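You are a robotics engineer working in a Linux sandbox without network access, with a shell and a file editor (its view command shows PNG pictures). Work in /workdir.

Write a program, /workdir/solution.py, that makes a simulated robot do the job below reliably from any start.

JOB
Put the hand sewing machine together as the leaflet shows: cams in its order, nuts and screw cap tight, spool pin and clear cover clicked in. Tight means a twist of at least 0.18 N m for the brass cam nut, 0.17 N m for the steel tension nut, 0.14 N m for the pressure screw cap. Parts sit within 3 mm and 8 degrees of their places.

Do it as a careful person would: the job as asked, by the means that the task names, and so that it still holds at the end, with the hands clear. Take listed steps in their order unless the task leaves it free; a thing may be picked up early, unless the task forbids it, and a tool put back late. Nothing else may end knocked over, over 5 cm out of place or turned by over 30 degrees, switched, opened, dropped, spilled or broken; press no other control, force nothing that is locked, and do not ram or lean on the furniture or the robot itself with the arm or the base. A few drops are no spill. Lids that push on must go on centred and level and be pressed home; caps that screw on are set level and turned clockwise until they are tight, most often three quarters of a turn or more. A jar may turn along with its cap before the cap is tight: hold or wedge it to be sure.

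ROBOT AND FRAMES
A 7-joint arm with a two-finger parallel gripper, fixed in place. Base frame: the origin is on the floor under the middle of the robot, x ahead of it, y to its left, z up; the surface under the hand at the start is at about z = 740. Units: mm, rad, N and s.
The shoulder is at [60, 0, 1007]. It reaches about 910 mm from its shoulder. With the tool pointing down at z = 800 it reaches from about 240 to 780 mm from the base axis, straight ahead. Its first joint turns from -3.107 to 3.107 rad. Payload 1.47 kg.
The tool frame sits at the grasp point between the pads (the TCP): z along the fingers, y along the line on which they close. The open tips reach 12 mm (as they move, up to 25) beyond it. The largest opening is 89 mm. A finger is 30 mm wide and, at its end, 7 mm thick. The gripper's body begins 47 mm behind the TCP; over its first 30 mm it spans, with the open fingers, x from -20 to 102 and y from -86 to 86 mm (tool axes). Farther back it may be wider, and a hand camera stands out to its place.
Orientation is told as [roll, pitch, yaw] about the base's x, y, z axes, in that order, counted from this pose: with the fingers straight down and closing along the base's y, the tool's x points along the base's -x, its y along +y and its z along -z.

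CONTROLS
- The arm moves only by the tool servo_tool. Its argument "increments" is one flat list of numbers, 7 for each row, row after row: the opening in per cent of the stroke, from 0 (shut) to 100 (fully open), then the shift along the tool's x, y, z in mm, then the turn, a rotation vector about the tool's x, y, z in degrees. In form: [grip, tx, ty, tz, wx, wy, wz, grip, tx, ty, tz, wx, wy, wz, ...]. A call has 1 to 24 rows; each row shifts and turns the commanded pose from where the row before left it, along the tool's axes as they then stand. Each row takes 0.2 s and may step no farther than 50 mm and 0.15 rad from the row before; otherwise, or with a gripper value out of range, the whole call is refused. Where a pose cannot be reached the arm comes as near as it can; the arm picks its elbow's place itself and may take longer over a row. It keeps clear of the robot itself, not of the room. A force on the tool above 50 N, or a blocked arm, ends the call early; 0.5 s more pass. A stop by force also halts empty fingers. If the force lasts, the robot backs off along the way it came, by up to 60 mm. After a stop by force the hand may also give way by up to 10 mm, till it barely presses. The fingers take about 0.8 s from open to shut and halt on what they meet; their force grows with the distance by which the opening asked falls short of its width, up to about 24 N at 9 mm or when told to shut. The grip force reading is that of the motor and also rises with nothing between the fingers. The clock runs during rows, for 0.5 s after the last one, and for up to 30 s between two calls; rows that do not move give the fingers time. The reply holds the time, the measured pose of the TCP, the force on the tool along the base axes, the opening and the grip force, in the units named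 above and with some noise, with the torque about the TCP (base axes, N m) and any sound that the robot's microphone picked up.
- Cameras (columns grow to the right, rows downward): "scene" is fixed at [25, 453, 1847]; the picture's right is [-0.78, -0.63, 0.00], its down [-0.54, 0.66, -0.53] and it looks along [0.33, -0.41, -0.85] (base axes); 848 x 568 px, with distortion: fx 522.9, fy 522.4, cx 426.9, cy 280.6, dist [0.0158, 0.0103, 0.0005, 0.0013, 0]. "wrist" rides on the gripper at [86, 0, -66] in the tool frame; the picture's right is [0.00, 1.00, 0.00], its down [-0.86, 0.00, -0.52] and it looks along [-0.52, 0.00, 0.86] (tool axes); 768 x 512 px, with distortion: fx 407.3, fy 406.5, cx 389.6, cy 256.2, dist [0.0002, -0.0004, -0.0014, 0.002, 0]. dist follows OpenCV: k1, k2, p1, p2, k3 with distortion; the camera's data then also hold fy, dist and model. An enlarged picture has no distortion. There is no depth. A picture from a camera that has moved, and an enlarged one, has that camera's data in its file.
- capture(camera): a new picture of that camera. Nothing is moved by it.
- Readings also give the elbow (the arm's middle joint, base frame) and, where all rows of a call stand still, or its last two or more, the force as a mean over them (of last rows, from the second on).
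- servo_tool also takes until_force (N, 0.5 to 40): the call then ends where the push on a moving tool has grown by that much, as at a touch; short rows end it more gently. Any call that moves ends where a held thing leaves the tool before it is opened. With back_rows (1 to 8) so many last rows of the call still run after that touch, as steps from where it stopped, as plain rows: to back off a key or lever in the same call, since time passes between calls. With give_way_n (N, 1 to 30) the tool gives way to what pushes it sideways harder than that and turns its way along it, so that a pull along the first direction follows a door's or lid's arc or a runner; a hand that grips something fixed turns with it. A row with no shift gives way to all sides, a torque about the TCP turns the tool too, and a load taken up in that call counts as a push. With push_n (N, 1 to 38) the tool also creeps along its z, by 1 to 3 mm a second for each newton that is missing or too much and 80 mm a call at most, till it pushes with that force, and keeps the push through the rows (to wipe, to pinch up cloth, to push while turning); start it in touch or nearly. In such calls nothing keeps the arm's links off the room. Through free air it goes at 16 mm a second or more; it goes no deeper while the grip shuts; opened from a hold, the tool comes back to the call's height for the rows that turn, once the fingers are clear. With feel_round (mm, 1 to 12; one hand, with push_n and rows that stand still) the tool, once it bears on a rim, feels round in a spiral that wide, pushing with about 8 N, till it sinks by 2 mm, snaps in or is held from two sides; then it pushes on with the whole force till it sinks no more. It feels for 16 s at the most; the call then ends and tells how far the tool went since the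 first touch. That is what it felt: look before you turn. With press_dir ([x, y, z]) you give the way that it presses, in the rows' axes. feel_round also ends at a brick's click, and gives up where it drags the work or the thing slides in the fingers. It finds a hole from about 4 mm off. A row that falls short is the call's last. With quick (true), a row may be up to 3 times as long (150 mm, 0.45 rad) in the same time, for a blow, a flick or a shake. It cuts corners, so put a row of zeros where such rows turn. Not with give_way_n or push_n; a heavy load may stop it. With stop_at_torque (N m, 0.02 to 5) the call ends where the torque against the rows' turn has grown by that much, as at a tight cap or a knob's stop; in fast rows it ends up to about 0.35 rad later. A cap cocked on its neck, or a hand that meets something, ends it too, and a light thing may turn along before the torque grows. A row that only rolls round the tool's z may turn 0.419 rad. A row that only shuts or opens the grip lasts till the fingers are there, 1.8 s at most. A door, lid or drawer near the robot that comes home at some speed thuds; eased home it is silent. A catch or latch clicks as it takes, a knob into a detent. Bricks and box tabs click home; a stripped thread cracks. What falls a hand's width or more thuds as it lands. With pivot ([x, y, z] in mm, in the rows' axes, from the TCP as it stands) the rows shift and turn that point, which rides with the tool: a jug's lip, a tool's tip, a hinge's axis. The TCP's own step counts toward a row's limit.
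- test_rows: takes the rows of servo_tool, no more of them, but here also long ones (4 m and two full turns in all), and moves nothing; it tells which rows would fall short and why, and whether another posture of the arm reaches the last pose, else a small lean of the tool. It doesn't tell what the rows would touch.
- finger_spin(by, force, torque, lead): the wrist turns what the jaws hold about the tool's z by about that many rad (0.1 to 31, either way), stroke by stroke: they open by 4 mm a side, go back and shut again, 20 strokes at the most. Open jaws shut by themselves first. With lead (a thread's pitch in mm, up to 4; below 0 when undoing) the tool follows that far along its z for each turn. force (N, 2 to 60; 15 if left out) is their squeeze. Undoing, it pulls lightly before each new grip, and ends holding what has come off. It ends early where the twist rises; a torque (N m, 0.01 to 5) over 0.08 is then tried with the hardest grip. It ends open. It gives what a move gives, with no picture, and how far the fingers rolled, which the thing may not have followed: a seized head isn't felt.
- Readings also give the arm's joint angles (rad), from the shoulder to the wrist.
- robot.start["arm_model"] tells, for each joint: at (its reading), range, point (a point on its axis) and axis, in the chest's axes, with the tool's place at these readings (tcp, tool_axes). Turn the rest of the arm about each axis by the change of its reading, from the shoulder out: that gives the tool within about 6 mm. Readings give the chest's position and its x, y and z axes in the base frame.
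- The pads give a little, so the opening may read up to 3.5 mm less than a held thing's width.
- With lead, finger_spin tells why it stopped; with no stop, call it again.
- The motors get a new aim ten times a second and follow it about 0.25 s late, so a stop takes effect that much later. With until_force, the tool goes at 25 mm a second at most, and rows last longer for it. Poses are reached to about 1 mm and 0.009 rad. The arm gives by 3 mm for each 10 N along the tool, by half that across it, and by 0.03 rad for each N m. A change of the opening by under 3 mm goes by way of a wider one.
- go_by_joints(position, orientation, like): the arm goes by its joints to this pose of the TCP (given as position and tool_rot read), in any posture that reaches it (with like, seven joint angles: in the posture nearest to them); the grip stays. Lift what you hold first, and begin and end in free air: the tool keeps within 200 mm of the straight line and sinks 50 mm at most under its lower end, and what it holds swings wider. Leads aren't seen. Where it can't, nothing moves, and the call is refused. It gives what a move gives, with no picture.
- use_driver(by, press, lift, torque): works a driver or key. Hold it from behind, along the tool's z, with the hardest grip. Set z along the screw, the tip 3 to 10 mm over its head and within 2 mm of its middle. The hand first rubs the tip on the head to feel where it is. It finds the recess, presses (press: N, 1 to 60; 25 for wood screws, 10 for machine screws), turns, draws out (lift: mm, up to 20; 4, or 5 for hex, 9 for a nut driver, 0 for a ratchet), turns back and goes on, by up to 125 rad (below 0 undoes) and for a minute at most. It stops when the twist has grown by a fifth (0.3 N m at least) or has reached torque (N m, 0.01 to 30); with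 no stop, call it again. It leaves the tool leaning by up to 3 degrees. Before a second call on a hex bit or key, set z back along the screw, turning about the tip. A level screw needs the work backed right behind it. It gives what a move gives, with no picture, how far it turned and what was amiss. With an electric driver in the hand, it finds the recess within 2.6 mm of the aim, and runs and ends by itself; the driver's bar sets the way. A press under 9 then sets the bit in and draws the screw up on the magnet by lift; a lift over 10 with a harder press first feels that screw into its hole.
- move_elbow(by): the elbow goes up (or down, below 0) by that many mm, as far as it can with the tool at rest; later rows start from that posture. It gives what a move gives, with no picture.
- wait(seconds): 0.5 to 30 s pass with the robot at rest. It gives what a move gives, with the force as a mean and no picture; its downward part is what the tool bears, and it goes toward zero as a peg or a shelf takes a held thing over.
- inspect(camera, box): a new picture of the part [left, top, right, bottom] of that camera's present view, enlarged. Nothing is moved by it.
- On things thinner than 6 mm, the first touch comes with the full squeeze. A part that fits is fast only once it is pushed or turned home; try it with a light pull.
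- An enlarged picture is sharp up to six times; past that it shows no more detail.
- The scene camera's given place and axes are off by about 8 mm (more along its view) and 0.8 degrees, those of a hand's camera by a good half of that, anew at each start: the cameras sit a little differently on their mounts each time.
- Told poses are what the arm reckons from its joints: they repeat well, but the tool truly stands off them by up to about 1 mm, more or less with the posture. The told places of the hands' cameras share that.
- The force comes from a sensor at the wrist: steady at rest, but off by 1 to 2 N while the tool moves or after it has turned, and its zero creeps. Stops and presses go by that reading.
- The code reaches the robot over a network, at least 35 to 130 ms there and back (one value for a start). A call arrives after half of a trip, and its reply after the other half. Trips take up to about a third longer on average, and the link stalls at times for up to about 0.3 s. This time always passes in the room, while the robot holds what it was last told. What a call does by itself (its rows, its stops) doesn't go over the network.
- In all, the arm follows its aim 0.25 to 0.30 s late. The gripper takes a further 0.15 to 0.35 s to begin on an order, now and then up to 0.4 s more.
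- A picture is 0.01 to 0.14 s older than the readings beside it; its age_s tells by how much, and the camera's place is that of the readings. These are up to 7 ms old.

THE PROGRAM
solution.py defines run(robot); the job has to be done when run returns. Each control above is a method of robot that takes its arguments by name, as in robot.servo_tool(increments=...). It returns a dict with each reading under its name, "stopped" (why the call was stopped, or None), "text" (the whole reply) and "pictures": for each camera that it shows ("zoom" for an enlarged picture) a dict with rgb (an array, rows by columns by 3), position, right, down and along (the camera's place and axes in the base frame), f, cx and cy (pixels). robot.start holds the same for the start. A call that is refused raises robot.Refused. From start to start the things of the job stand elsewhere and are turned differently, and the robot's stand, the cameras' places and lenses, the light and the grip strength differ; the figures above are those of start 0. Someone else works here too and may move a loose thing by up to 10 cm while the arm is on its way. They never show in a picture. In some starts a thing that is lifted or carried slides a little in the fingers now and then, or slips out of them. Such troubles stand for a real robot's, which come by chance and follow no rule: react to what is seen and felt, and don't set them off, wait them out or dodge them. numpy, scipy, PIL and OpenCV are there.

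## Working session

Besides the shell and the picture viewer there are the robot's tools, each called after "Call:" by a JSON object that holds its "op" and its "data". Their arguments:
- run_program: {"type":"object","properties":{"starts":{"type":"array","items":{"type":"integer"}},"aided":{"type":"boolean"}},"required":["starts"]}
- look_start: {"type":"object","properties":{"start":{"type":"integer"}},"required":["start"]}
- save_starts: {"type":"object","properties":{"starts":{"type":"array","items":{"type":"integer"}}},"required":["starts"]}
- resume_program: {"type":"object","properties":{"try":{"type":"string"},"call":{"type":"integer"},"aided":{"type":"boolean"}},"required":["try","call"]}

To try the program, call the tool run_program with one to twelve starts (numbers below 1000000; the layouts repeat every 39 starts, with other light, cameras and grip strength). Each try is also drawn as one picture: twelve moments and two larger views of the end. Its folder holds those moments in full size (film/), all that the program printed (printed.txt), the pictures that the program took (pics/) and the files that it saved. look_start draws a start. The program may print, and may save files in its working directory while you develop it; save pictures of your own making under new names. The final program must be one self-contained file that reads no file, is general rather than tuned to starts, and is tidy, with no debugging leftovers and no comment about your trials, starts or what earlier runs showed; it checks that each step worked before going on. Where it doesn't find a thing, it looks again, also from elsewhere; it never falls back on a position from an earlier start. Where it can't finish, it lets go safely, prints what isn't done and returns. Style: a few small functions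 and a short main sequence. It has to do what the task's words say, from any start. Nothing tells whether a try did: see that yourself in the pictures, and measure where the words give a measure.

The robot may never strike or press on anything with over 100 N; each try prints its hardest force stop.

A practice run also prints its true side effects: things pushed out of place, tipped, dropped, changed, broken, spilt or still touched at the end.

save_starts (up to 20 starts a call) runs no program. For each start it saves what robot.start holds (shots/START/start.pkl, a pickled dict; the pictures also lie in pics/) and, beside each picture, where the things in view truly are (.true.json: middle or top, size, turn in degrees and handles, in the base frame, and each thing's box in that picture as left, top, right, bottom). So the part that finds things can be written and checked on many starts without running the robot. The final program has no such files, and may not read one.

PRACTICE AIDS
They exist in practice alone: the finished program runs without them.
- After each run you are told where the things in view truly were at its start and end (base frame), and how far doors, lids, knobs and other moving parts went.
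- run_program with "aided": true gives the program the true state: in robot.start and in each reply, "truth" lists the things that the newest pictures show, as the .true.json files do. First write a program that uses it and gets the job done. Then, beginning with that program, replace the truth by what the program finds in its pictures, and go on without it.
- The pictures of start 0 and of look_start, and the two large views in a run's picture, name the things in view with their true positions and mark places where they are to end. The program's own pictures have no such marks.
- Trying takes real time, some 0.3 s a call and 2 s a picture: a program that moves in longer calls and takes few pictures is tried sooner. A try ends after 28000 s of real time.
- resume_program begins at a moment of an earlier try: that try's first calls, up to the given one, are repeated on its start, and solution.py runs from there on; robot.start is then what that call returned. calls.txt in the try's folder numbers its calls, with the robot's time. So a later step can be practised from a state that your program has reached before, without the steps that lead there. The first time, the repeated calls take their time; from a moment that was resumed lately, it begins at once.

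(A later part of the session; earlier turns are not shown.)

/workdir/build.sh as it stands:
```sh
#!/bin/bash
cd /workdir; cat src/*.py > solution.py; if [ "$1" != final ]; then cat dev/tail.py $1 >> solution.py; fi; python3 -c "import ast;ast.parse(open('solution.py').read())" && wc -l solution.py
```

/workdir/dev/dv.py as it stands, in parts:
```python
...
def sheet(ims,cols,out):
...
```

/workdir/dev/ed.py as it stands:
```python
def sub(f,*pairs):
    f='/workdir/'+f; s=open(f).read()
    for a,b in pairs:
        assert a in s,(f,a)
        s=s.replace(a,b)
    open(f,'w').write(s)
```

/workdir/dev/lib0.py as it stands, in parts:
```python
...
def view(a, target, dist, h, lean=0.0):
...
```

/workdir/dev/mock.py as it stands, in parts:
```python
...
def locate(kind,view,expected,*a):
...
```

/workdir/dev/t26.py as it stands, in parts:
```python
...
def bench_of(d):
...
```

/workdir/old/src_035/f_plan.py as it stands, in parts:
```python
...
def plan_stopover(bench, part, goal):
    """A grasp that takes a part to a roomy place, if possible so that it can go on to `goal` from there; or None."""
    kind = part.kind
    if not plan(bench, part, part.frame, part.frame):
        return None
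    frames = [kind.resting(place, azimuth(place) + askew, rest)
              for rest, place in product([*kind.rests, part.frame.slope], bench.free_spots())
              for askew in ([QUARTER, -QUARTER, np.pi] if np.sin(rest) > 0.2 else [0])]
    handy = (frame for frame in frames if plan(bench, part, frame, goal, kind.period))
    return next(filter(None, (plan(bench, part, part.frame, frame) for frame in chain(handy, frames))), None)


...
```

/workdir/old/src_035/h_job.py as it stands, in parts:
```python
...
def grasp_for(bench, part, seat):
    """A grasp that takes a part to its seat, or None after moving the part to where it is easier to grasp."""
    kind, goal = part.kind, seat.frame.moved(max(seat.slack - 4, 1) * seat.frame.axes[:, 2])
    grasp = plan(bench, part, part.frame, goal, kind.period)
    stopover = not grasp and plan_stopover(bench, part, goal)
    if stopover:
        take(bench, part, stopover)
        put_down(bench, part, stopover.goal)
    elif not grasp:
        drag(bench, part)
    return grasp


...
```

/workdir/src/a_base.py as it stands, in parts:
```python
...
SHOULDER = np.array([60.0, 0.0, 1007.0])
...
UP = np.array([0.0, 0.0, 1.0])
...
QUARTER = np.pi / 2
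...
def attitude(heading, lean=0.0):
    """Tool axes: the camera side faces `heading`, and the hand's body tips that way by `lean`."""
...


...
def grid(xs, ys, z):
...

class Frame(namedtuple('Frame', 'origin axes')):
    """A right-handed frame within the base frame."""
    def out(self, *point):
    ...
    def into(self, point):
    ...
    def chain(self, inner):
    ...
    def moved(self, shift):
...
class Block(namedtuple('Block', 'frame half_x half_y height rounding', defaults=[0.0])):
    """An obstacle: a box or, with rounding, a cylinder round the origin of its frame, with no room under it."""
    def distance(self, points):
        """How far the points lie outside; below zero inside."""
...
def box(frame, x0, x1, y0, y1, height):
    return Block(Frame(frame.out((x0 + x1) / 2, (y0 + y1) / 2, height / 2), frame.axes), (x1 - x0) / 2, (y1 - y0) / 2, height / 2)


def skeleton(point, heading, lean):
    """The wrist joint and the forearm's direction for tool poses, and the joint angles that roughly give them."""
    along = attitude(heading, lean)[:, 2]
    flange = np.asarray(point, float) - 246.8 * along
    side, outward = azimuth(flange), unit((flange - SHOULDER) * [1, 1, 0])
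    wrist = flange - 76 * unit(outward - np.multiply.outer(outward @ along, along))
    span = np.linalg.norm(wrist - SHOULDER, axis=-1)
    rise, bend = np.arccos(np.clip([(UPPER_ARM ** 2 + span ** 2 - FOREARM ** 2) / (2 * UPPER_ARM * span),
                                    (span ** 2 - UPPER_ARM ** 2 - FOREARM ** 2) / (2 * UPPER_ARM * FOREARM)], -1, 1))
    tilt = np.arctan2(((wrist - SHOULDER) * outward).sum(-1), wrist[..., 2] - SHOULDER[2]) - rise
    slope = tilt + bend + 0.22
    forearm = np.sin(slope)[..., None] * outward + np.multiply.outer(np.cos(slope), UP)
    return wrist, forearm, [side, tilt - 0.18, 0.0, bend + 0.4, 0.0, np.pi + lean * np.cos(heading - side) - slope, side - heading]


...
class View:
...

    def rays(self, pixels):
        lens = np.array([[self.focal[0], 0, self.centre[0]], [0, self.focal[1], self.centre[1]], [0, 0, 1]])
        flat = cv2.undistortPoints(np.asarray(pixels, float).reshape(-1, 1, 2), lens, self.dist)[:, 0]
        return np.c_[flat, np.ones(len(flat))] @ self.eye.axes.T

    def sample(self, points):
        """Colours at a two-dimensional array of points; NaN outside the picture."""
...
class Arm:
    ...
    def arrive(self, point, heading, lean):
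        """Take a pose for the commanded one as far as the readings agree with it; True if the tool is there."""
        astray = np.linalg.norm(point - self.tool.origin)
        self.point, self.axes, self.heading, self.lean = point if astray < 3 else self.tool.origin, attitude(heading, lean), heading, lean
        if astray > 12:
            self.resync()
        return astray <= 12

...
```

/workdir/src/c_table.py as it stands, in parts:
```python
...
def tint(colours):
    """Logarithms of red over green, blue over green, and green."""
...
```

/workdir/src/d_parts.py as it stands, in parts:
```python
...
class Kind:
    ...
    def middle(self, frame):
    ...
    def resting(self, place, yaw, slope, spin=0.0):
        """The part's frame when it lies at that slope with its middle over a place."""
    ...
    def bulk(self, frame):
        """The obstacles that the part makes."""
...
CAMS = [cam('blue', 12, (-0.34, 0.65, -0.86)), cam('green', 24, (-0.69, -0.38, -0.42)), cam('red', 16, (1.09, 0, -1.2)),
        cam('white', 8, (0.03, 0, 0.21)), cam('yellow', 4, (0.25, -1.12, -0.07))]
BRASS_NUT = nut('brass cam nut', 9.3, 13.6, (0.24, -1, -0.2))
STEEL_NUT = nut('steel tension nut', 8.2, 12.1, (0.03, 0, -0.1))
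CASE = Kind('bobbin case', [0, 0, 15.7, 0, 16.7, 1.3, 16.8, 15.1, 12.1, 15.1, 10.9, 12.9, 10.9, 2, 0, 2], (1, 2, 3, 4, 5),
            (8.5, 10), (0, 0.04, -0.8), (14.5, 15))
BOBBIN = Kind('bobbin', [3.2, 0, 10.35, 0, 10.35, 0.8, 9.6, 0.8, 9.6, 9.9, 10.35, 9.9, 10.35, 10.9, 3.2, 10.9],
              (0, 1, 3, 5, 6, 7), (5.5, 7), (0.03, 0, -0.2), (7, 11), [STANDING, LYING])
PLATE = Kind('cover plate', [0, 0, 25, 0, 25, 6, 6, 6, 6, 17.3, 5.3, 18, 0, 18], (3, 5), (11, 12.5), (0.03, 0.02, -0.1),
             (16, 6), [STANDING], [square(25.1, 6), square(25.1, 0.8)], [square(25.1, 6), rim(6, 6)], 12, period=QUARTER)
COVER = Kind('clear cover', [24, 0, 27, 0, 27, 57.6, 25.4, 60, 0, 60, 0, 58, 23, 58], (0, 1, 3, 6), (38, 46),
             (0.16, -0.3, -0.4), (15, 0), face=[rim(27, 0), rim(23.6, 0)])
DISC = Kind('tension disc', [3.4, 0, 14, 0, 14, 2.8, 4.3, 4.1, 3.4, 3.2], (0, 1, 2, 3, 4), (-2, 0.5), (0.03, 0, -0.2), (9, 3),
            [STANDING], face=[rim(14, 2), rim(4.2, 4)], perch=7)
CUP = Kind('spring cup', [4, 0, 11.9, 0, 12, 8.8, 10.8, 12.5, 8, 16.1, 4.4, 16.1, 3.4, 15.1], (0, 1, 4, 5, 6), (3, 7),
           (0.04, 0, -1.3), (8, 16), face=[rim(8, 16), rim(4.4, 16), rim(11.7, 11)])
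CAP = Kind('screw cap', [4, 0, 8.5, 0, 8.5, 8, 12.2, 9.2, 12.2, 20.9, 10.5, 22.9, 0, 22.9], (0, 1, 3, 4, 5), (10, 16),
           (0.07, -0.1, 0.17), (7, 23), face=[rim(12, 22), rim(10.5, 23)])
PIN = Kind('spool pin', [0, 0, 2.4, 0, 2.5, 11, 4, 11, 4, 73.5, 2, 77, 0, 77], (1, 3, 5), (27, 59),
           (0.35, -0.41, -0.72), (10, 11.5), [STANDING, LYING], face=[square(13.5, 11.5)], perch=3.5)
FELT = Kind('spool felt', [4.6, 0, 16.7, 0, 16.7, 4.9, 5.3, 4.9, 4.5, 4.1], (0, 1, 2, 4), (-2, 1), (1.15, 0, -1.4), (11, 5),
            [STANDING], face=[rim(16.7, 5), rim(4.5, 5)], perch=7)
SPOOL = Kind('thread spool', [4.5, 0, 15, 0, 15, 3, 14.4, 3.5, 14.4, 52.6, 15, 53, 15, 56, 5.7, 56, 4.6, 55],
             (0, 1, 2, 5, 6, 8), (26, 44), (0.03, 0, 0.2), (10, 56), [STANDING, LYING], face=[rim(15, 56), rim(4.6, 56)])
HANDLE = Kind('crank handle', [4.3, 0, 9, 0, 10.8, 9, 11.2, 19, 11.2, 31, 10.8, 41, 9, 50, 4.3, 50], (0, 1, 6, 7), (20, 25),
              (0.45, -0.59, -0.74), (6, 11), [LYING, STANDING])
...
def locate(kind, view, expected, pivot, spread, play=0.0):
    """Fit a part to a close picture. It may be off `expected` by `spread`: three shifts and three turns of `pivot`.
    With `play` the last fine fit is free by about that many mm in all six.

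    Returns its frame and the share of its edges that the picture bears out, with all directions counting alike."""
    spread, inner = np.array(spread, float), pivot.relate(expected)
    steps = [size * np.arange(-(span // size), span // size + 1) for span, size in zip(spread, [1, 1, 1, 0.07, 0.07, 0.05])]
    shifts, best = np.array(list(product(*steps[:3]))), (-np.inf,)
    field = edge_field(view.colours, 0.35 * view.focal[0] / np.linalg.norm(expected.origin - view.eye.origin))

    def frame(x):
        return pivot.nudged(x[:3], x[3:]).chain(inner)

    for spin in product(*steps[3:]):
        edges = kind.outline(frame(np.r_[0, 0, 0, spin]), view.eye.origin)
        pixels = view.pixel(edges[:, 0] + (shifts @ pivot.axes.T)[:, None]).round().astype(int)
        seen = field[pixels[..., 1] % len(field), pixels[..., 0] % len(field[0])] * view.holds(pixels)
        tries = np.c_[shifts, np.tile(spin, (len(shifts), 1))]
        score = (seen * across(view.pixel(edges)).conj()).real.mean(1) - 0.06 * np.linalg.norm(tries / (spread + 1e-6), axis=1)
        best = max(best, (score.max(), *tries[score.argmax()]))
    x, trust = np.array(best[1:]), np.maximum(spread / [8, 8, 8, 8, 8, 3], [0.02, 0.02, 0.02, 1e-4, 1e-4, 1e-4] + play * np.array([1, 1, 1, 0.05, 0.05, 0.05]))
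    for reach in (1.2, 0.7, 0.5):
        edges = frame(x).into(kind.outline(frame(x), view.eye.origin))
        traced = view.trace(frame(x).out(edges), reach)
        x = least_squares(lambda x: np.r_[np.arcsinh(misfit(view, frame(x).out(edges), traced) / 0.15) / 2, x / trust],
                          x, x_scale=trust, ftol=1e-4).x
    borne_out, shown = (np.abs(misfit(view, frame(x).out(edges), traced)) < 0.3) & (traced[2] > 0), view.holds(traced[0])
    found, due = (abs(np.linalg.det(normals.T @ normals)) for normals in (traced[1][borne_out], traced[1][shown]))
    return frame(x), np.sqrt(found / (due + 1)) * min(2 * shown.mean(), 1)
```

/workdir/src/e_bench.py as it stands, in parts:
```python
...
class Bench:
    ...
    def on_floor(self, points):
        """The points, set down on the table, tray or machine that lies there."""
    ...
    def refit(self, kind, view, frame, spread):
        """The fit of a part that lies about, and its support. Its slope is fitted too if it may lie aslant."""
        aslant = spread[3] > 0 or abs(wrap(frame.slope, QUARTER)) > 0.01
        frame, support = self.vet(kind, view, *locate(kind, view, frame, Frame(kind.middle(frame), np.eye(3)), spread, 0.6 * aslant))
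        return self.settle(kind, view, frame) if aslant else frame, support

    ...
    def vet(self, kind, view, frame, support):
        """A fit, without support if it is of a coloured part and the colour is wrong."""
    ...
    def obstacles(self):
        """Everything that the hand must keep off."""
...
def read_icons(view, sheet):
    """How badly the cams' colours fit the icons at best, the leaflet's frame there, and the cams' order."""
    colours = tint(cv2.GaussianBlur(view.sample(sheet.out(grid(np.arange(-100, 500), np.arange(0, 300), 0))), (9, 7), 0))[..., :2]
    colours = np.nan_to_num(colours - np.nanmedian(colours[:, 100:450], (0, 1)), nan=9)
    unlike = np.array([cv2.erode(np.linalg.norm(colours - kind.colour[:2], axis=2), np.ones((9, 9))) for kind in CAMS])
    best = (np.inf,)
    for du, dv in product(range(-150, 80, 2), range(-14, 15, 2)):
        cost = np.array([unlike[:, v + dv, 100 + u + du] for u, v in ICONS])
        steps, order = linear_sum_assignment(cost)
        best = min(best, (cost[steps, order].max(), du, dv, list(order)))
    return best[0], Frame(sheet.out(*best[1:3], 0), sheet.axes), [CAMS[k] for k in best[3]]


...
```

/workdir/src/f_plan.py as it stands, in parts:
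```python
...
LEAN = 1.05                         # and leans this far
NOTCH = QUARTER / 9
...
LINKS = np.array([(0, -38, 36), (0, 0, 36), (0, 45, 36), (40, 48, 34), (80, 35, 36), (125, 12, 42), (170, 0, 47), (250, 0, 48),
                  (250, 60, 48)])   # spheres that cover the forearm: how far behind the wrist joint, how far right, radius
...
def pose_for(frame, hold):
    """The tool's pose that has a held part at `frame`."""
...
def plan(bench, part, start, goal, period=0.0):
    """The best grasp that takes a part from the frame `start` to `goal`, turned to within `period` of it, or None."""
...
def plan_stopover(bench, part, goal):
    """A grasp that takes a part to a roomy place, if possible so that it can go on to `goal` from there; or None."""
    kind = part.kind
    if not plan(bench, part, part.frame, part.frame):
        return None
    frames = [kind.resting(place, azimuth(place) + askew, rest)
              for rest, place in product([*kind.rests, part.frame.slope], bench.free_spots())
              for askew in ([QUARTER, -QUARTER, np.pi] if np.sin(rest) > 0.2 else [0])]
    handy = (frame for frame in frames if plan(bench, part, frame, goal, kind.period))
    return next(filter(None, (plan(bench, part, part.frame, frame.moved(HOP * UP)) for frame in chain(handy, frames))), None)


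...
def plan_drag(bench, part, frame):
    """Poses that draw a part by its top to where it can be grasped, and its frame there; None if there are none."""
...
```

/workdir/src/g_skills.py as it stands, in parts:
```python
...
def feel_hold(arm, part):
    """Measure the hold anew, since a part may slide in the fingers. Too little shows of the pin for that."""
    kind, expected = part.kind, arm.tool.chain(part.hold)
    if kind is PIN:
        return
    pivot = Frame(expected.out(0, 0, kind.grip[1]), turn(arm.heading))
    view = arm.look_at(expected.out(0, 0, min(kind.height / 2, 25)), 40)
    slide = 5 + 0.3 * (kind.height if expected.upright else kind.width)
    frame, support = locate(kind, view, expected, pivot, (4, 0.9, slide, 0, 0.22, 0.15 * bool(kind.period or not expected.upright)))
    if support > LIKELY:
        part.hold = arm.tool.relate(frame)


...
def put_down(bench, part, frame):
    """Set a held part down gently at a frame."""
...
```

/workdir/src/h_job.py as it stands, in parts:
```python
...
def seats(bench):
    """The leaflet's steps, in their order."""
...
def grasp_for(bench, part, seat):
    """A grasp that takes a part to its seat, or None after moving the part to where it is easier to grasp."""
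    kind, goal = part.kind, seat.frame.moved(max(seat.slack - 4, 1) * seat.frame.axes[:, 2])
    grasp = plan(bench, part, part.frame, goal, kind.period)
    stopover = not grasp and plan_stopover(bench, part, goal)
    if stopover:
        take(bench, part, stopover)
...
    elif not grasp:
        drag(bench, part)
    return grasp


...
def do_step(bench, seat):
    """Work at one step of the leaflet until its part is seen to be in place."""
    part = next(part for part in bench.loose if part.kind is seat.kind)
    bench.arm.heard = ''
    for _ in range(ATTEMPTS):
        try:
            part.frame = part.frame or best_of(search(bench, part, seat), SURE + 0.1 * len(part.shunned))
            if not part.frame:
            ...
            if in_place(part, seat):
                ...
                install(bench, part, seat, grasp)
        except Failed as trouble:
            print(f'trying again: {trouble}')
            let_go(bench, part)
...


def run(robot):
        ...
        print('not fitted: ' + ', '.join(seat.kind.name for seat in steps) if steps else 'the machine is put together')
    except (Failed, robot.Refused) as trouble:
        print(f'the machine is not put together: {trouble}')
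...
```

```bash
cd /workdir; export OMP_NUM_THREADS=1; cp -r src old/src_035; python3 - <<'E'
import sys; sys.path.insert(0,'dev')
from ed import sub
sub('src/f_plan.py',
("""NOTCH = QUARTER / 9
""","""NOTCH = QUARTER / 9
HOP = 6.0                           # a part that is set down may be let go this high, should the fingertips land first
"""),
("(plan(bench, part, part.frame, frame) for frame in chain(handy, frames))","(plan(bench, part, part.frame, frame.moved(HOP * UP)) for frame in chain(handy, frames))"))
sub('src/h_job.py',("put_down(bench, part, stopover.goal)","put_down(bench, part, stopover.goal.moved(-HOP * UP))"))
E
cat > dev/t71.py <<'E'
from t26 import *
rng=np.random.default_rng(int(sys.argv[1]))
cases=[(BOBBIN,LYING),(CASE,INVERTED),(BRASS_NUT,INVERTED),(CUP,LYING),(CAP,INVERTED),(PIN,LYING),(SPOOL,LYING),(HANDLE,STANDING),(COVER,LYING),(COVER,INVERTED),(STEEL_NUT,LYING),(BOBBIN,LYING),(CAP,LYING),(CUP,INVERTED),(DISC,STANDING),(FELT,STANDING),(CASE,LYING),(PLATE,STANDING),(CAMS[0],STANDING)]
if sys.argv[1]=='1': cases=cases[::-1]
for kind,rest in cases:
    d=sorted(R)[rng.integers(len(R))]; B=bench_of(d)
    for seat in seats(B):
        part=next(p for p in B.loose if p.kind is seat.kind)
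        if seat.kind is kind: break
        B.loose.remove(part); B.fixed+=seat.kind.bulk(seat.frame)[:1]
    part.frame=None
    while True:
        p=B.on_floor(B.machine.out(rng.uniform(-400,450),rng.uniform(-210,250),0))
        f=kind.resting(p,rng.uniform(0,6.28),rest)
        if min(b.distance(f.out(kind.surface)).min() for b in B.obstacles())>1 and np.linalg.norm((p-SHOULDER)[:2])<680: break
    part.frame=f
    goal=seat.frame.moved(max(seat.slack-4,1)*seat.frame.axes[:,2]); t0=time.time(); tag=''
    for _ in range(6):
        g=plan(B,part,part.frame,goal,kind.period)
        if g: tag+='direct'; break
        g=plan_stopover(B,part,goal)
        if g: part.frame=g.goal.moved(-HOP*UP); tag+='via %.0f (%.1f %.1f) '%(np.degrees(g.goal.slope),pose_for(g.start,g.hold)[2],pose_for(g.goal,g.hold)[2]); continue
        f,part.frame=part.frame,None
        w=plan_drag(B,part,f)
        if not w: tag+='NONE'; break
        part.frame=w[1]; tag+='drag '
    print(d[9:],kind.name,'%.0f'%np.degrees(rest),B.machine.into(p).round(),tag,'%.1fs'%(time.time()-t0),flush=True)
E
(timeout 1500 python3 dev/t71.py 0 > v/t71_0.txt 2>&1 &) ; (timeout 1500 python3 dev/t71.py 1 > v/t71_1.txt 2>&1 &) ; sleep 240; cat v/t71_*.txt
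```

```text
start33 bobbin 90 [220.  40.   0.] drag via 90 (0.4 0.4) via 0 (-1.0 0.6) direct 32.2s
start16 bobbin case 180 [334.  39.   9.] via 90 (-0.9 0.7) via 0 (-0.6 1.0) direct 31.1s
start8 brass cam nut 180 [ 130. -171.    0.] via 90 (1.0 -0.6) direct 5.2s
start6 spring cup 90 [-350.  -55.    9.] via 90 (-0.0 -0.0) direct 10.9s
start35 screw cap 180 [ 277. -104.    0.] via 90 (-1.0 0.6) direct 11.8s
start7 spool pin 90 [-230.  223.    0.] direct 1.7s
start16 thread spool 90 [411.  20.   9.] via 90 (-0.0 -0.0) direct 12.5s
start10 crank handle 0 [224. 117.   0.] direct 4.6s
start11 clear cover 90 [ 122. -197.    0.] direct 1.5s
start10 clear cover 180 [-343.  -52.    9.] via 90 (-0.9 0.7) direct 11.2s
start35 steel tension nut 90 [288.  48.   0.] via 90 (-0.0 -0.0) direct 12.3s
start24 bobbin 90 [-49. 166.   0.] via 90 (-0.0 -0.0) via 0 (-1.0 0.6) direct 28.7s
start21 screw cap 90 [ 321. -143.    9.] direct 1.6s
start24 spring cup 180 [-47. 172.   0.] via 90 (-1.0 0.6) direct 10.4s
start10 tension disc 0 [-258.  -28.    9.] direct 1.6s
start5 spool felt 0 [435.  53.   9.] direct 2.6s
start9 bobbin case 90 [-241.   99.    9.] via 0 (0.7 -0.9) direct 4.1s
start27 cover plate 0 [ 217. -170.    0.] direct 2.1s
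start24 blue cam 0 [  1. 210.   0.] direct 0.5s
start7 blue cam 0 [240.  38.   0.] direct 1.5s
start8 cover plate 0 [-177.  135.    0.] direct 2.1s
start8 bobbin case 90 [424.  27.   9.] via 90 (-0.0 -0.0) direct 11.1s
start8 spool felt 0 [130. 147.   0.] direct 2.7s
start27 tension disc 0 [-366.   33.    9.] direct 1.4s
start37 spring cup 180 [ 269. -122.    0.] via 90 (-1.0 0.6) direct 10.2s
start5 screw cap 90 [345.   7.   9.] via 90 (-0.0 -0.0) direct 11.5s
start2 bobbin 90 [310. -80.   9.] via 90 (-0.1 -0.1) via 0 (-1.0 0.6) direct 28.1s
start21 steel tension nut 90 [ 10. 202.   0.] via 90 (-0.0 -0.0) direct 13.1s
start16 clear cover 180 [ 101. -199.    0.] via 90 (-0.9 0.7) direct 6.3s
start7 clear cover 90 [-260.  -37.    9.] direct 1.4s
start37 crank handle 0 [ 188. -128.    0.] direct 4.7s
start8 thread spool 90 [137. 163.   0.] direct 1.8s
start0 spool pin 90 [-193.  -92.    0.] drag direct 7.8s
start35 screw cap 180 [249. 111.   0.] via 90 (-1.0 0.6) direct 12.1s
start3 spring cup 90 [ -87. -160.    0.] via 90 (-0.0 -0.0) direct 12.7s
start6 brass cam nut 180 [245.  65.   0.] via 90 (-0.9 0.7) via 90 (-0.0 -0.0) direct 51.7s
```

```bash
cd /workdir; awk 'length>125{print FILENAME":"FNR": "length}' src/*.py; python3 -m pyflakes --version 2>&1 | head -1; grep -n "copy(" src/*.py | head
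```

```text
src/a_base.py:118: 130
src/a_base.py:133: 131
src/a_base.py:286: 138
src/a_base.py:337: 126
src/a_base.py:338: 126
src/d_parts.py:96: 126
src/d_parts.py:164: 128
src/d_parts.py:195: 127
src/d_parts.py:197: 159
src/e_bench.py:38: 127
src/e_bench.py:41: 126
src/e_bench.py:148: 133
src/e_bench.py:171: 126
src/e_bench.py:175: 128
src/e_bench.py:218: 130
src/f_plan.py:11: 127
src/f_plan.py:59: 127
src/f_plan.py:132: 126
src/f_plan.py:136: 127
src/f_plan.py:156: 126
src/g_skills.py:55: 132
src/h_job.py:74: 128
src/h_job.py:81: 128
src/h_job.py:95: 129
python3.13: No module named pyflakes
src/a_base.py:190:        view = copy(self)
src/a_base.py:191:        view.colours = self.colours.copy()
```

```bash
cd /workdir; grep -n "TWIST" runs/035_start26/log.txt; n=$(grep -n "TWIST 0.21" runs/035_start26/log.txt | cut -d: -f1); sed -n "$((n-32)),$((n+2))p" runs/035_start26/log.txt | cut -c1-230; cat v/t71_*.txt | tail -3
```

```text
406: 568.5 #365 TWIST 0.26 16
562: 771.4 #492 TWIST 0.29 16
664: 920.7 #588 TWIST 0.21 16
 880.7 #557    . servo 9 {'stop_at_torque': 0.11} [ 535.   141.5 1021.8] F [1.1 0.3 2.1] Tz -0.02 w 23.1 11.8 j [ 0.2  0.1  0.1  1.8 -0.   1.3  1.5] | 
 882.1 #558    . servo 1  [ 534.8  141.7 1021.8] F [1.7 2.4 1.2] Tz 0.01 w 29.7 0.1 j [ 0.2  0.1  0.1  1.8 -0.   1.3  1.5] | 
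 882.9 #559    . servo 1  [ 534.8  141.7 1021.8] F [1.5 2.4 1.3] Tz 0.0 w 29.7 0.0 j [ 0.2  0.1  0.1  1.8 -0.   1.3  1.5] | 
 885.3 #560    . servo 9  [ 534.7  141.9 1020.7] F [ 0.1  0.  -0.2] Tz 0.0 w 29.7 0.1 j [ 0.1  0.1  0.2  1.8 -0.   1.3 -1.9] | 
 887.8 #561    . servo 1  [ 534.6  141.8 1020.6] F [-0.1 -0.2 -0.2] Tz 0.0 w 24.5 13.3 j [ 0.1  0.1  0.2  1.8 -0.   1.3 -1.9] | 
 891.0 #562    . servo 9 {'stop_at_torque': 0.11} [ 534.9  141.6 1022.3] F [1.1 2.3 3.4] Tz -0.02 w 22.8 10.0 j [ 0.2  0.1  0.1  1.8 -0.   1.3  1.5] | 
 892.2 #563    . servo 1  [ 535.2  141.5 1021.2] F [1.5 2.2 1.5] Tz 0.0 w 30.4 0.0 j [ 0.2  0.1  0.1  1.8 -0.   1.3  1.5] | 
 893.0 #564    . servo 1  [ 535.2  141.5 1021.3] F [1.5 2.3 1.3] Tz 0.0 w 30.4 0.0 j [ 0.2  0.1  0.1  1.8 -0.   1.3  1.5] | 
 895.4 #565    . servo 9  [ 534.7  141.6 1020.8] F [ 0.  -0.2 -0.1] Tz 0.0 w 30.4 0.0 j [ 0.1  0.1  0.2  1.8 -0.   1.3 -1.9] | 
 897.4 #566    . servo 1  [ 534.9  141.7 1020.8] F [ 0.  -0.1  0.1] Tz 0.0 w 24.5 13.4 j [ 0.1  0.1  0.2  1.8 -0.   1.3 -1.9] | 
 899.0 #567    . servo 9 {'stop_at_torque': 0.11} [ 535.1  141.9 1021.6] F [2.  2.6 2.6] Tz -0.08 w 23.1 10.6 j [ 0.1  0.1  0.2  1.8 -0.   1.3 -0.6] | stopped in row 5: the torque grew by the amount asked
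 900.0 #568    . servo 1  [ 535.1  141.9 1021.6] F [2.3 2.7 1.8] Tz 0.0 w 23.1 20.6 j [ 0.1  0.1  0.2  1.8 -0.   1.3 -0.6] | 
 901.3 #569    . servo 16 {'stop_at_torque': 0.18} [ 535.   141.8 1021.8] F [0.4 0.4 0.1] Tz -0.03 w 23.1 20.9 j [ 0.1  0.1  0.2  1.8 -0.   1.3 -0.5] | stopped in row 3: the torque grew by the amount asked
 902.5 #570    . servo 1  [ 535.   141.8 1021.7] F [ 0.1  0.3 -0.1] Tz 0.01 w 30.4 0.0 j [ 0.1  0.1  0.2  1.8 -0.   1.3 -0.5] | 
 903.3 #571    . servo 1  [ 535.   141.7 1021.7] F [-0.3 -0.2 -0.3] Tz 0.0 w 30.4 0.0 j [ 0.1  0.1  0.2  1.8 -0.   1.3 -0.8] | 
 904.5 #572    . servo 1  [ 535.   141.7 1021.7] F [-0.4 -0.2 -0.4] Tz 0.03 w 24.1 22.0 j [ 0.1  0.1  0.2  1.8 -0.   1.3 -0.8] | 
 905.5 #573    . servo 2  [ 535.   141.8 1022.1] F [0.  0.  0.1] Tz 0.04 w 24.1 21.8 j [ 0.1  0.1  0.2  1.8 -0.   1.3 -0.7] | 
 906.5 #574    . servo 2  [ 535.1  141.8 1022.3] F [0.1 0.2 2. ] Tz -0.05 w 23.1 21.6 j [ 0.1  0.1  0.2  1.8 -0.   1.3 -0.6] | 
 907.5 #575    . servo 2  [ 535.3  142.2 1022.6] F [0.5 0.2 2.5] Tz 0.16 w 23.1 21.8 j [ 0.1  0.1  0.2  1.8 -0.   1.3 -0.5] | 
 908.5 #576    . servo 2  [ 535.5  142.3 1022.6] F [0.5 0.6 2.6] Tz 0.21 w 23.1 21.8 j [ 0.1  0.1  0.2  1.8 -0.   1.3 -0.4] | 
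 909.5 #577    . servo 2  [ 535.5  142.3 1022.6] F [3.  0.5 1.8] Tz 0.18 w 23.4 22.2 j [ 0.1  0.1  0.2  1.8 -0.   1.3 -0.3] | 
 910.5 #578    . servo 2  [ 535.4  142.1 1022.6] F [0.9 0.4 3.2] Tz 0.19 w 24.1 22.3 j [ 0.1  0.1  0.2  1.8 -0.   1.3 -0.2] | 
 911.5 #579    . servo 2  [ 535.3  142.  1022.7] F [0.9 0.5 3.2] Tz 0.14 w 24.1 22.1 j [ 0.1  0.1  0.2  1.8 -0.   1.3 -0.1] | 
 912.5 #580    . servo 2  [ 535.2  142.  1022.8] F [0.8 0.6 3.1] Tz 0.1 w 24.1 21.8 j [ 0.1  0.1  0.1  1.8 -0.   1.3  0. ] | 
 913.5 #581    . servo 2  [ 535.   141.9 1022.8] F [0.8 0.8 3.1] Tz 0.04 w 23.4 21.5 j [ 0.1  0.1  0.1  1.8 -0.   1.3  0.1] | 
 914.5 #582    . servo 2  [ 534.9  141.9 1022.9] F [0.8 0.7 2.8] Tz 0.03 w 23.1 21.4 j [ 0.1  0.1  0.1  1.8 -0.   1.3  0.2] | 
 915.5 #583    . servo 2  [ 534.8  141.9 1022.9] F [1.3 0.7 2.9] Tz 0.17 w 23.1 22.0 j [ 0.2  0.1  0.1  1.8 -0.   1.3  0.3] | 
 916.5 #584    . servo 2  [ 534.7  141.9 1022.9] F [0.7 0.7 3.3] Tz 0.18 w 23.4 21.7 j [ 0.2  0.1  0.1  1.8 -0.   1.3  0.4] | 
 917.5 #585    . servo 2  [ 535.2  141.9 1022.9] F [0.6 0.5 3.3] Tz 0.15 w 24.1 22.2 j [ 0.2  0.1  0.1  1.8 -0.   1.3  0.5] | 
 918.5 #586    . servo 2  [ 534.9  142.  1022.9] F [0.7 0.5 3.5] Tz 0.1 w 24.1 21.4 j [ 0.2  0.1  0.1  1.8 -0.   1.3  0.6] | 
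 919.7 #587    . servo 3  [ 535.   142.  1022.9] F [0.3 0.5 3.3] Tz 0.06 w 23.4 22.5 j [ 0.2  0.1  0.1  1.8 -0.   1.3  0.7] | 
 920.7 #588    . servo 2  [ 534.8  142.1 1023. ] F [0.6 0.9 3.4] Tz -0.02 w 23.1 21.7 j [ 0.2  0.1  0.1  1.8 -0.   1.3  0.8] | 
 920.7 #588 TWIST 0.21 16
 922.0 #589    . servo 1  [ 535.1  141.8 1021.9] F [0.3 0.8 0.1] Tz 0.0 w 30.4 0.0 j [ 0.2  0.1  0.1  1.8 -0.   1.3  0.8] | 
 923.1 #590    . servo 3  [ 534.7  141.8 1045.2] F [ 0.1  0.4 -0.1] Tz 0.0 w 30.4 0.1 j [ 0.2  0.1  0.1  1.8 -0.   1.3  0.8] | 
start6 brass cam nut 180 [245.  65.   0.] via 90 (-0.9 0.7) via 90 (-0.0 -0.0) direct 51.7s
start3 bobbin case 180 [253.  32.   0.] via 180 (0.1 0.1) via 90 (-1.0 0.6) direct 69.0s
start1 bobbin 90 [  28. -202.    0.] via 0 (-1.0 0.6) direct 4.6s
```

```bash
cd /workdir; python3 - <<'E'
import sys; sys.path.insert(0,'dev')
from ed import sub
sub('src/a_base.py',
("""    return Block(Frame(frame.out((x0 + x1) / 2, (y0 + y1) / 2, height / 2), frame.axes), (x1 - x0) / 2, (y1 - y0) / 2, height / 2)
""","""    middle = Frame(frame.out((x0 + x1) / 2, (y0 + y1) / 2, height / 2), frame.axes)
    return Block(middle, (x1 - x0) / 2, (y1 - y0) / 2, height / 2)
"""),
("""    return wrist, forearm, [side, tilt - 0.18, 0.0, bend + 0.4, 0.0, np.pi + lean * np.cos(heading - side) - slope, side - heading]
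""","""    nod = np.pi + lean * np.cos(heading - side) - slope
    return wrist, forearm, [side, tilt - 0.18, 0.0, bend + 0.4, 0.0, nod, side - heading]
"""),
("""        self.point, self.axes, self.heading, self.lean = point if astray < 3 else self.tool.origin, attitude(heading, lean), heading, lean
""","""        self.point = point if astray < 3 else self.tool.origin
        self.axes, self.heading, self.lean = attitude(heading, lean), heading, lean
"""))
sub('src/d_parts.py',
("""    x, trust = np.array(best[1:]), np.maximum(spread / [8, 8, 8, 8, 8, 3], [0.02, 0.02, 0.02, 1e-4, 1e-4, 1e-4] + play * np.array([1, 1, 1, 0.05, 0.05, 0.05]))
""","""    x, least = np.array(best[1:]), np.repeat([0.02 + play, 1e-4 + 0.05 * play], 3)
    trust = np.maximum(spread / [8, 8, 8, 8, 8, 3], least)
"""))
sub('src/e_bench.py',
("""        frame, support = self.vet(kind, view, *locate(kind, view, frame, Frame(kind.middle(frame), np.eye(3)), spread, 0.6 * aslant))
""","""        pivot = Frame(kind.middle(frame), np.eye(3))
        frame, support = self.vet(kind, view, *locate(kind, view, frame, pivot, spread, 0.6 * aslant))
"""),
("""    colours = tint(cv2.GaussianBlur(view.sample(sheet.out(grid(np.arange(-100, 500), np.arange(0, 300), 0))), (9, 7), 0))[..., :2]
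""","""    points = sheet.out(grid(np.arange(-100, 500), np.arange(0, 300), 0))
    colours = tint(cv2.GaussianBlur(view.sample(points), (9, 7), 0))[..., :2]
"""))
sub('src/g_skills.py',
("""    frame, support = locate(kind, view, expected, pivot, (4, 0.9, slide, 0, 0.22, 0.15 * bool(kind.period or not expected.upright)))
""","""    spread = (4, 0.9, slide, 0, 0.22, 0.15 * bool(kind.period or not expected.upright))
    frame, support = locate(kind, view, expected, pivot, spread)
"""))
sub('src/h_job.py',
("""        except Failed as trouble:
            print(f'trying again: {trouble}')""","""        except (Failed, ValueError, bench.arm.robot.Refused) as trouble:
            print(f'trying again: {trouble}')"""),
("    except (Failed, robot.Refused) as trouble:","    except (Failed, ValueError, robot.Refused) as trouble:"))
E
python3 - <<'E'
import ast,re,glob
src=''.join(open(f).read() for f in sorted(glob.glob('/workdir/src/*.py')))
t=ast.parse(src)
names=set()
for n in ast.walk(t):
    if isinstance(n,(ast.FunctionDef,ast.ClassDef)): names.add(n.name)
    if isinstance(n,(ast.Import,ast.ImportFrom)): names|={a.asname or a.name for a in n.names}
for n in t.body:
    if isinstance(n,ast.Assign):
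        for x in ast.walk(n):
            if isinstance(x,ast.Name) and isinstance(x.ctx,ast.Store): names.add(x.id)
for n in sorted(names):
    if len(re.findall(r'\b'+n+r'\b',src))<2: print('unused',n)
E
./build.sh; cat dev/mock.py | head -40; cat v/t71_*.txt | tail -2
```

```text
unused INVERTED
unused rays
unused run
1581 solution.py
from dv import *
import t26
exec(source())
st=pickle.load(open('shots/0/start.pkl','rb'))
class Robot:
    start=st; Refused=KeyError
    def __init__(s): s.p=np.array(st['position'],float); s.R=Rotation.from_euler('xyz',st['tool_rot']).as_matrix()@np.diag([-1.,1,-1]); s.w=88.8; s.j=st['joint angles'][6]; s.n=0
    def rep(s,stop=None): s.n+=1; return dict(position=s.p.tolist(),tool_rot=Rotation.from_matrix(s.R@np.diag([-1.,1,-1])).as_euler('xyz').tolist(),gripper_width=s.w,grip_force=24,stopped=stop,text='heard: snap',wrist_force=[0,0,0],wrist_torque=[0,0,0],**{'joint angles':[0]*6+[s.j]},pictures=dict(wrist=st['pictures']['wrist'],zoom=st['pictures']['wrist']))
    def servo_tool(s,increments,**k):
        for r in np.reshape(increments,(-1,7)):
            assert np.linalg.norm(r[1:4])<=50 and np.linalg.norm(r[4:])<=(24.0 if abs(r[1:6]).max()<1e-9 else 8.59),r
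            s.p=s.p+s.R@r[1:4]; s.R=s.R@Rotation.from_rotvec(r[4:],degrees=True).as_matrix(); s.j+=np.radians(r[6]); s.w=max(r[0]*.888,CUR[0])
        return s.rep('torque' if 'stop_at_torque' in k else None)
    def go_by_joints(s,position,orientation,like): s.p=np.array(position); s.R=Rotation.from_euler('xyz',orientation).as_matrix()@np.diag([-1.,1,-1]); s.j=like[6]; return s.rep()
    def wait(s,**k): return s.rep()
    def capture(s,**k): return s.rep()
    def inspect(s,camera,box): assert 0<=box[0]<box[2]<=768 and 0<=box[1]<box[3]<=512,box; return s.rep()
CUR=[0]
def init(B,arm):
    M,S,TR,F=t26.R['runs/014_start0']
    B.arm=arm; B.machine=Frame(*M); B.sheet=Frame(*S); B.trays=[Frame(*t) for t in TR]; B.loose=[Part(k) for k in KINDS]; B.fixed=[]; B.cams=CAMS; B.white=np.zeros(3)
    for p,f in zip(B.loose,F): p.guesses=[Frame(*f)]
    B.lookouts=[(B.machine.out(u, v, 490), azimuth(B.machine.out(u, v, 0)), lean) for u, v, lean in ROUNDABOUT]; B.take_stock(); B.first_views=B.look_around(); print(B.changes(PLATE)); print(B.scrutinise(CUP,B.machine.out(0,-150,0),[0,1,2]))
Bench.__init__=init; _l=locate; _p=take
def locate(kind,view,expected,*a):
    t=time.time(); out=_l(kind,view,expected,*a); T.append(time.time()-t); return (expected,1.0,*out[2:])
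def take(b,part,g): CUR[0]=part.kind.width; return _p(b,part,g)
discord=lambda *a:np.zeros(1); T=[]
r=Robot(); run(r); print('calls',r.n,'locate s',np.round(T,1))
start3 bobbin case 180 [253.  32.   0.] via 180 (0.1 0.1) via 90 (-1.0 0.6) direct 69.0s
start1 bobbin 90 [  28. -202.    0.] via 0 (-1.0 0.6) direct 4.6s
```

```bash
cd /workdir; export OMP_NUM_THREADS=1; python3 - <<'E'
import sys; sys.path.insert(0,'dev')
from ed import sub
sub('src/a_base.py',
("""    def rays(self, pixels):
        lens = np.array([[self.focal[0], 0, self.centre[0]], [0, self.focal[1], self.centre[1]], [0, 0, 1]])
        flat = cv2.undistortPoints(np.asarray(pixels, float).reshape(-1, 1, 2), lens, self.dist)[:, 0]
        return np.c_[flat, np.ones(len(flat))] @ self.eye.axes.T

""",""))
E
grep -n "rays" dev/tail.py src/*.py; ./build.sh; timeout 300 python3 dev/mock.py 2>&1 | tail -8
```

```text
dev/tail.py:96:    pickle.dump(dict(machine=tuple(self.machine),sheet=tuple(self.sheet),trays=[tuple(t) for t in self.trays],mount=tuple(self.arm.mount),white=self.white,tools=[tuple(v.tool) for v in views],loose=[(p.kind.name,p.frame and tuple(p.frame)) for p in self.loose]),open('study.pkl','wb'))
src/c_table.py:3:# ---------------------------------------------------------------- the table and its trays
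src/c_table.py:30:def find_trays(views, machine, white):
src/c_table.py:31:    """The frames of the two wooden trays, one at each end of the machine."""
src/c_table.py:32:    trays = []
src/c_table.py:42:        trays.append(Frame(machine.out(points.reshape(-1, 3)[best[2]] * [1, 1, 0]), machine.axes @ turn(best[1])))
src/c_table.py:43:    return trays
src/e_bench.py:23:    """What is known of the machine, the trays and the parts."""
src/e_bench.py:57:        """Find the trays, and guess where the parts are."""
src/e_bench.py:60:        self.trays = find_trays(views, self.machine, self.white)
src/e_bench.py:69:        height = TRAY_FLOOR * sum((np.abs(tray.into(points))[..., :2] < TRAY).all(-1) for tray in self.trays)
src/e_bench.py:91:        room = np.min([np.abs(Block(tray, TRAY[0] - 2, TRAY[1] - 2, 99).distance(points)) for tray in self.trays], 0)
src/e_bench.py:190:        for tray, side in product(self.trays, (-1, 1)):
src/e_bench.py:196:        return [box(self.machine, *BENCH, 0)] + [Block(tray, *TRAY, TRAY_FLOOR) for tray in self.trays]
1576 solution.py
[]
(Frame(origin=array([365.55, -96.7 , 753.85]), axes=array([[-0.25, -0.31,  0.92],
       [-0.08,  0.95,  0.3 ],
       [-0.97,  0.  , -0.26]])), np.float64(0.8302326840508549))
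not fitted: brass cam nut, clear cover, tension disc, tension disc, spring cup, screw cap, steel tension nut, spool pin, spool felt, thread spool, crank handle
calls 6444 locate s [0.1 0.1 0.1 0.1 0.1 0.1 0.  0.  0.  0.4 0.4 0.3 0.1 0.4 0.4 0.1 0.1 0.4 0.1 0.1 0.1 0.  0.  0.  0.  0.  0.  0.  0.  0.  0.  0.  0.  0.  0.1 0.1 0.  0.  0.  0.  0.1 0.1
 0.1 0.  0.1 0.  0.1 0.2 0.1 0.1 0.2 0.6 0.1 0.1 0.5 0.1 0.1 0.4 0.1 0.1 0.3 0.1 0.1 0.2 0.1 0.1 0.1 0.  0.1 0.  0.1 0.  0.1 0.  0.1 0.  0.1 0.  0.1 0.  0.1 0.  0.1]
```

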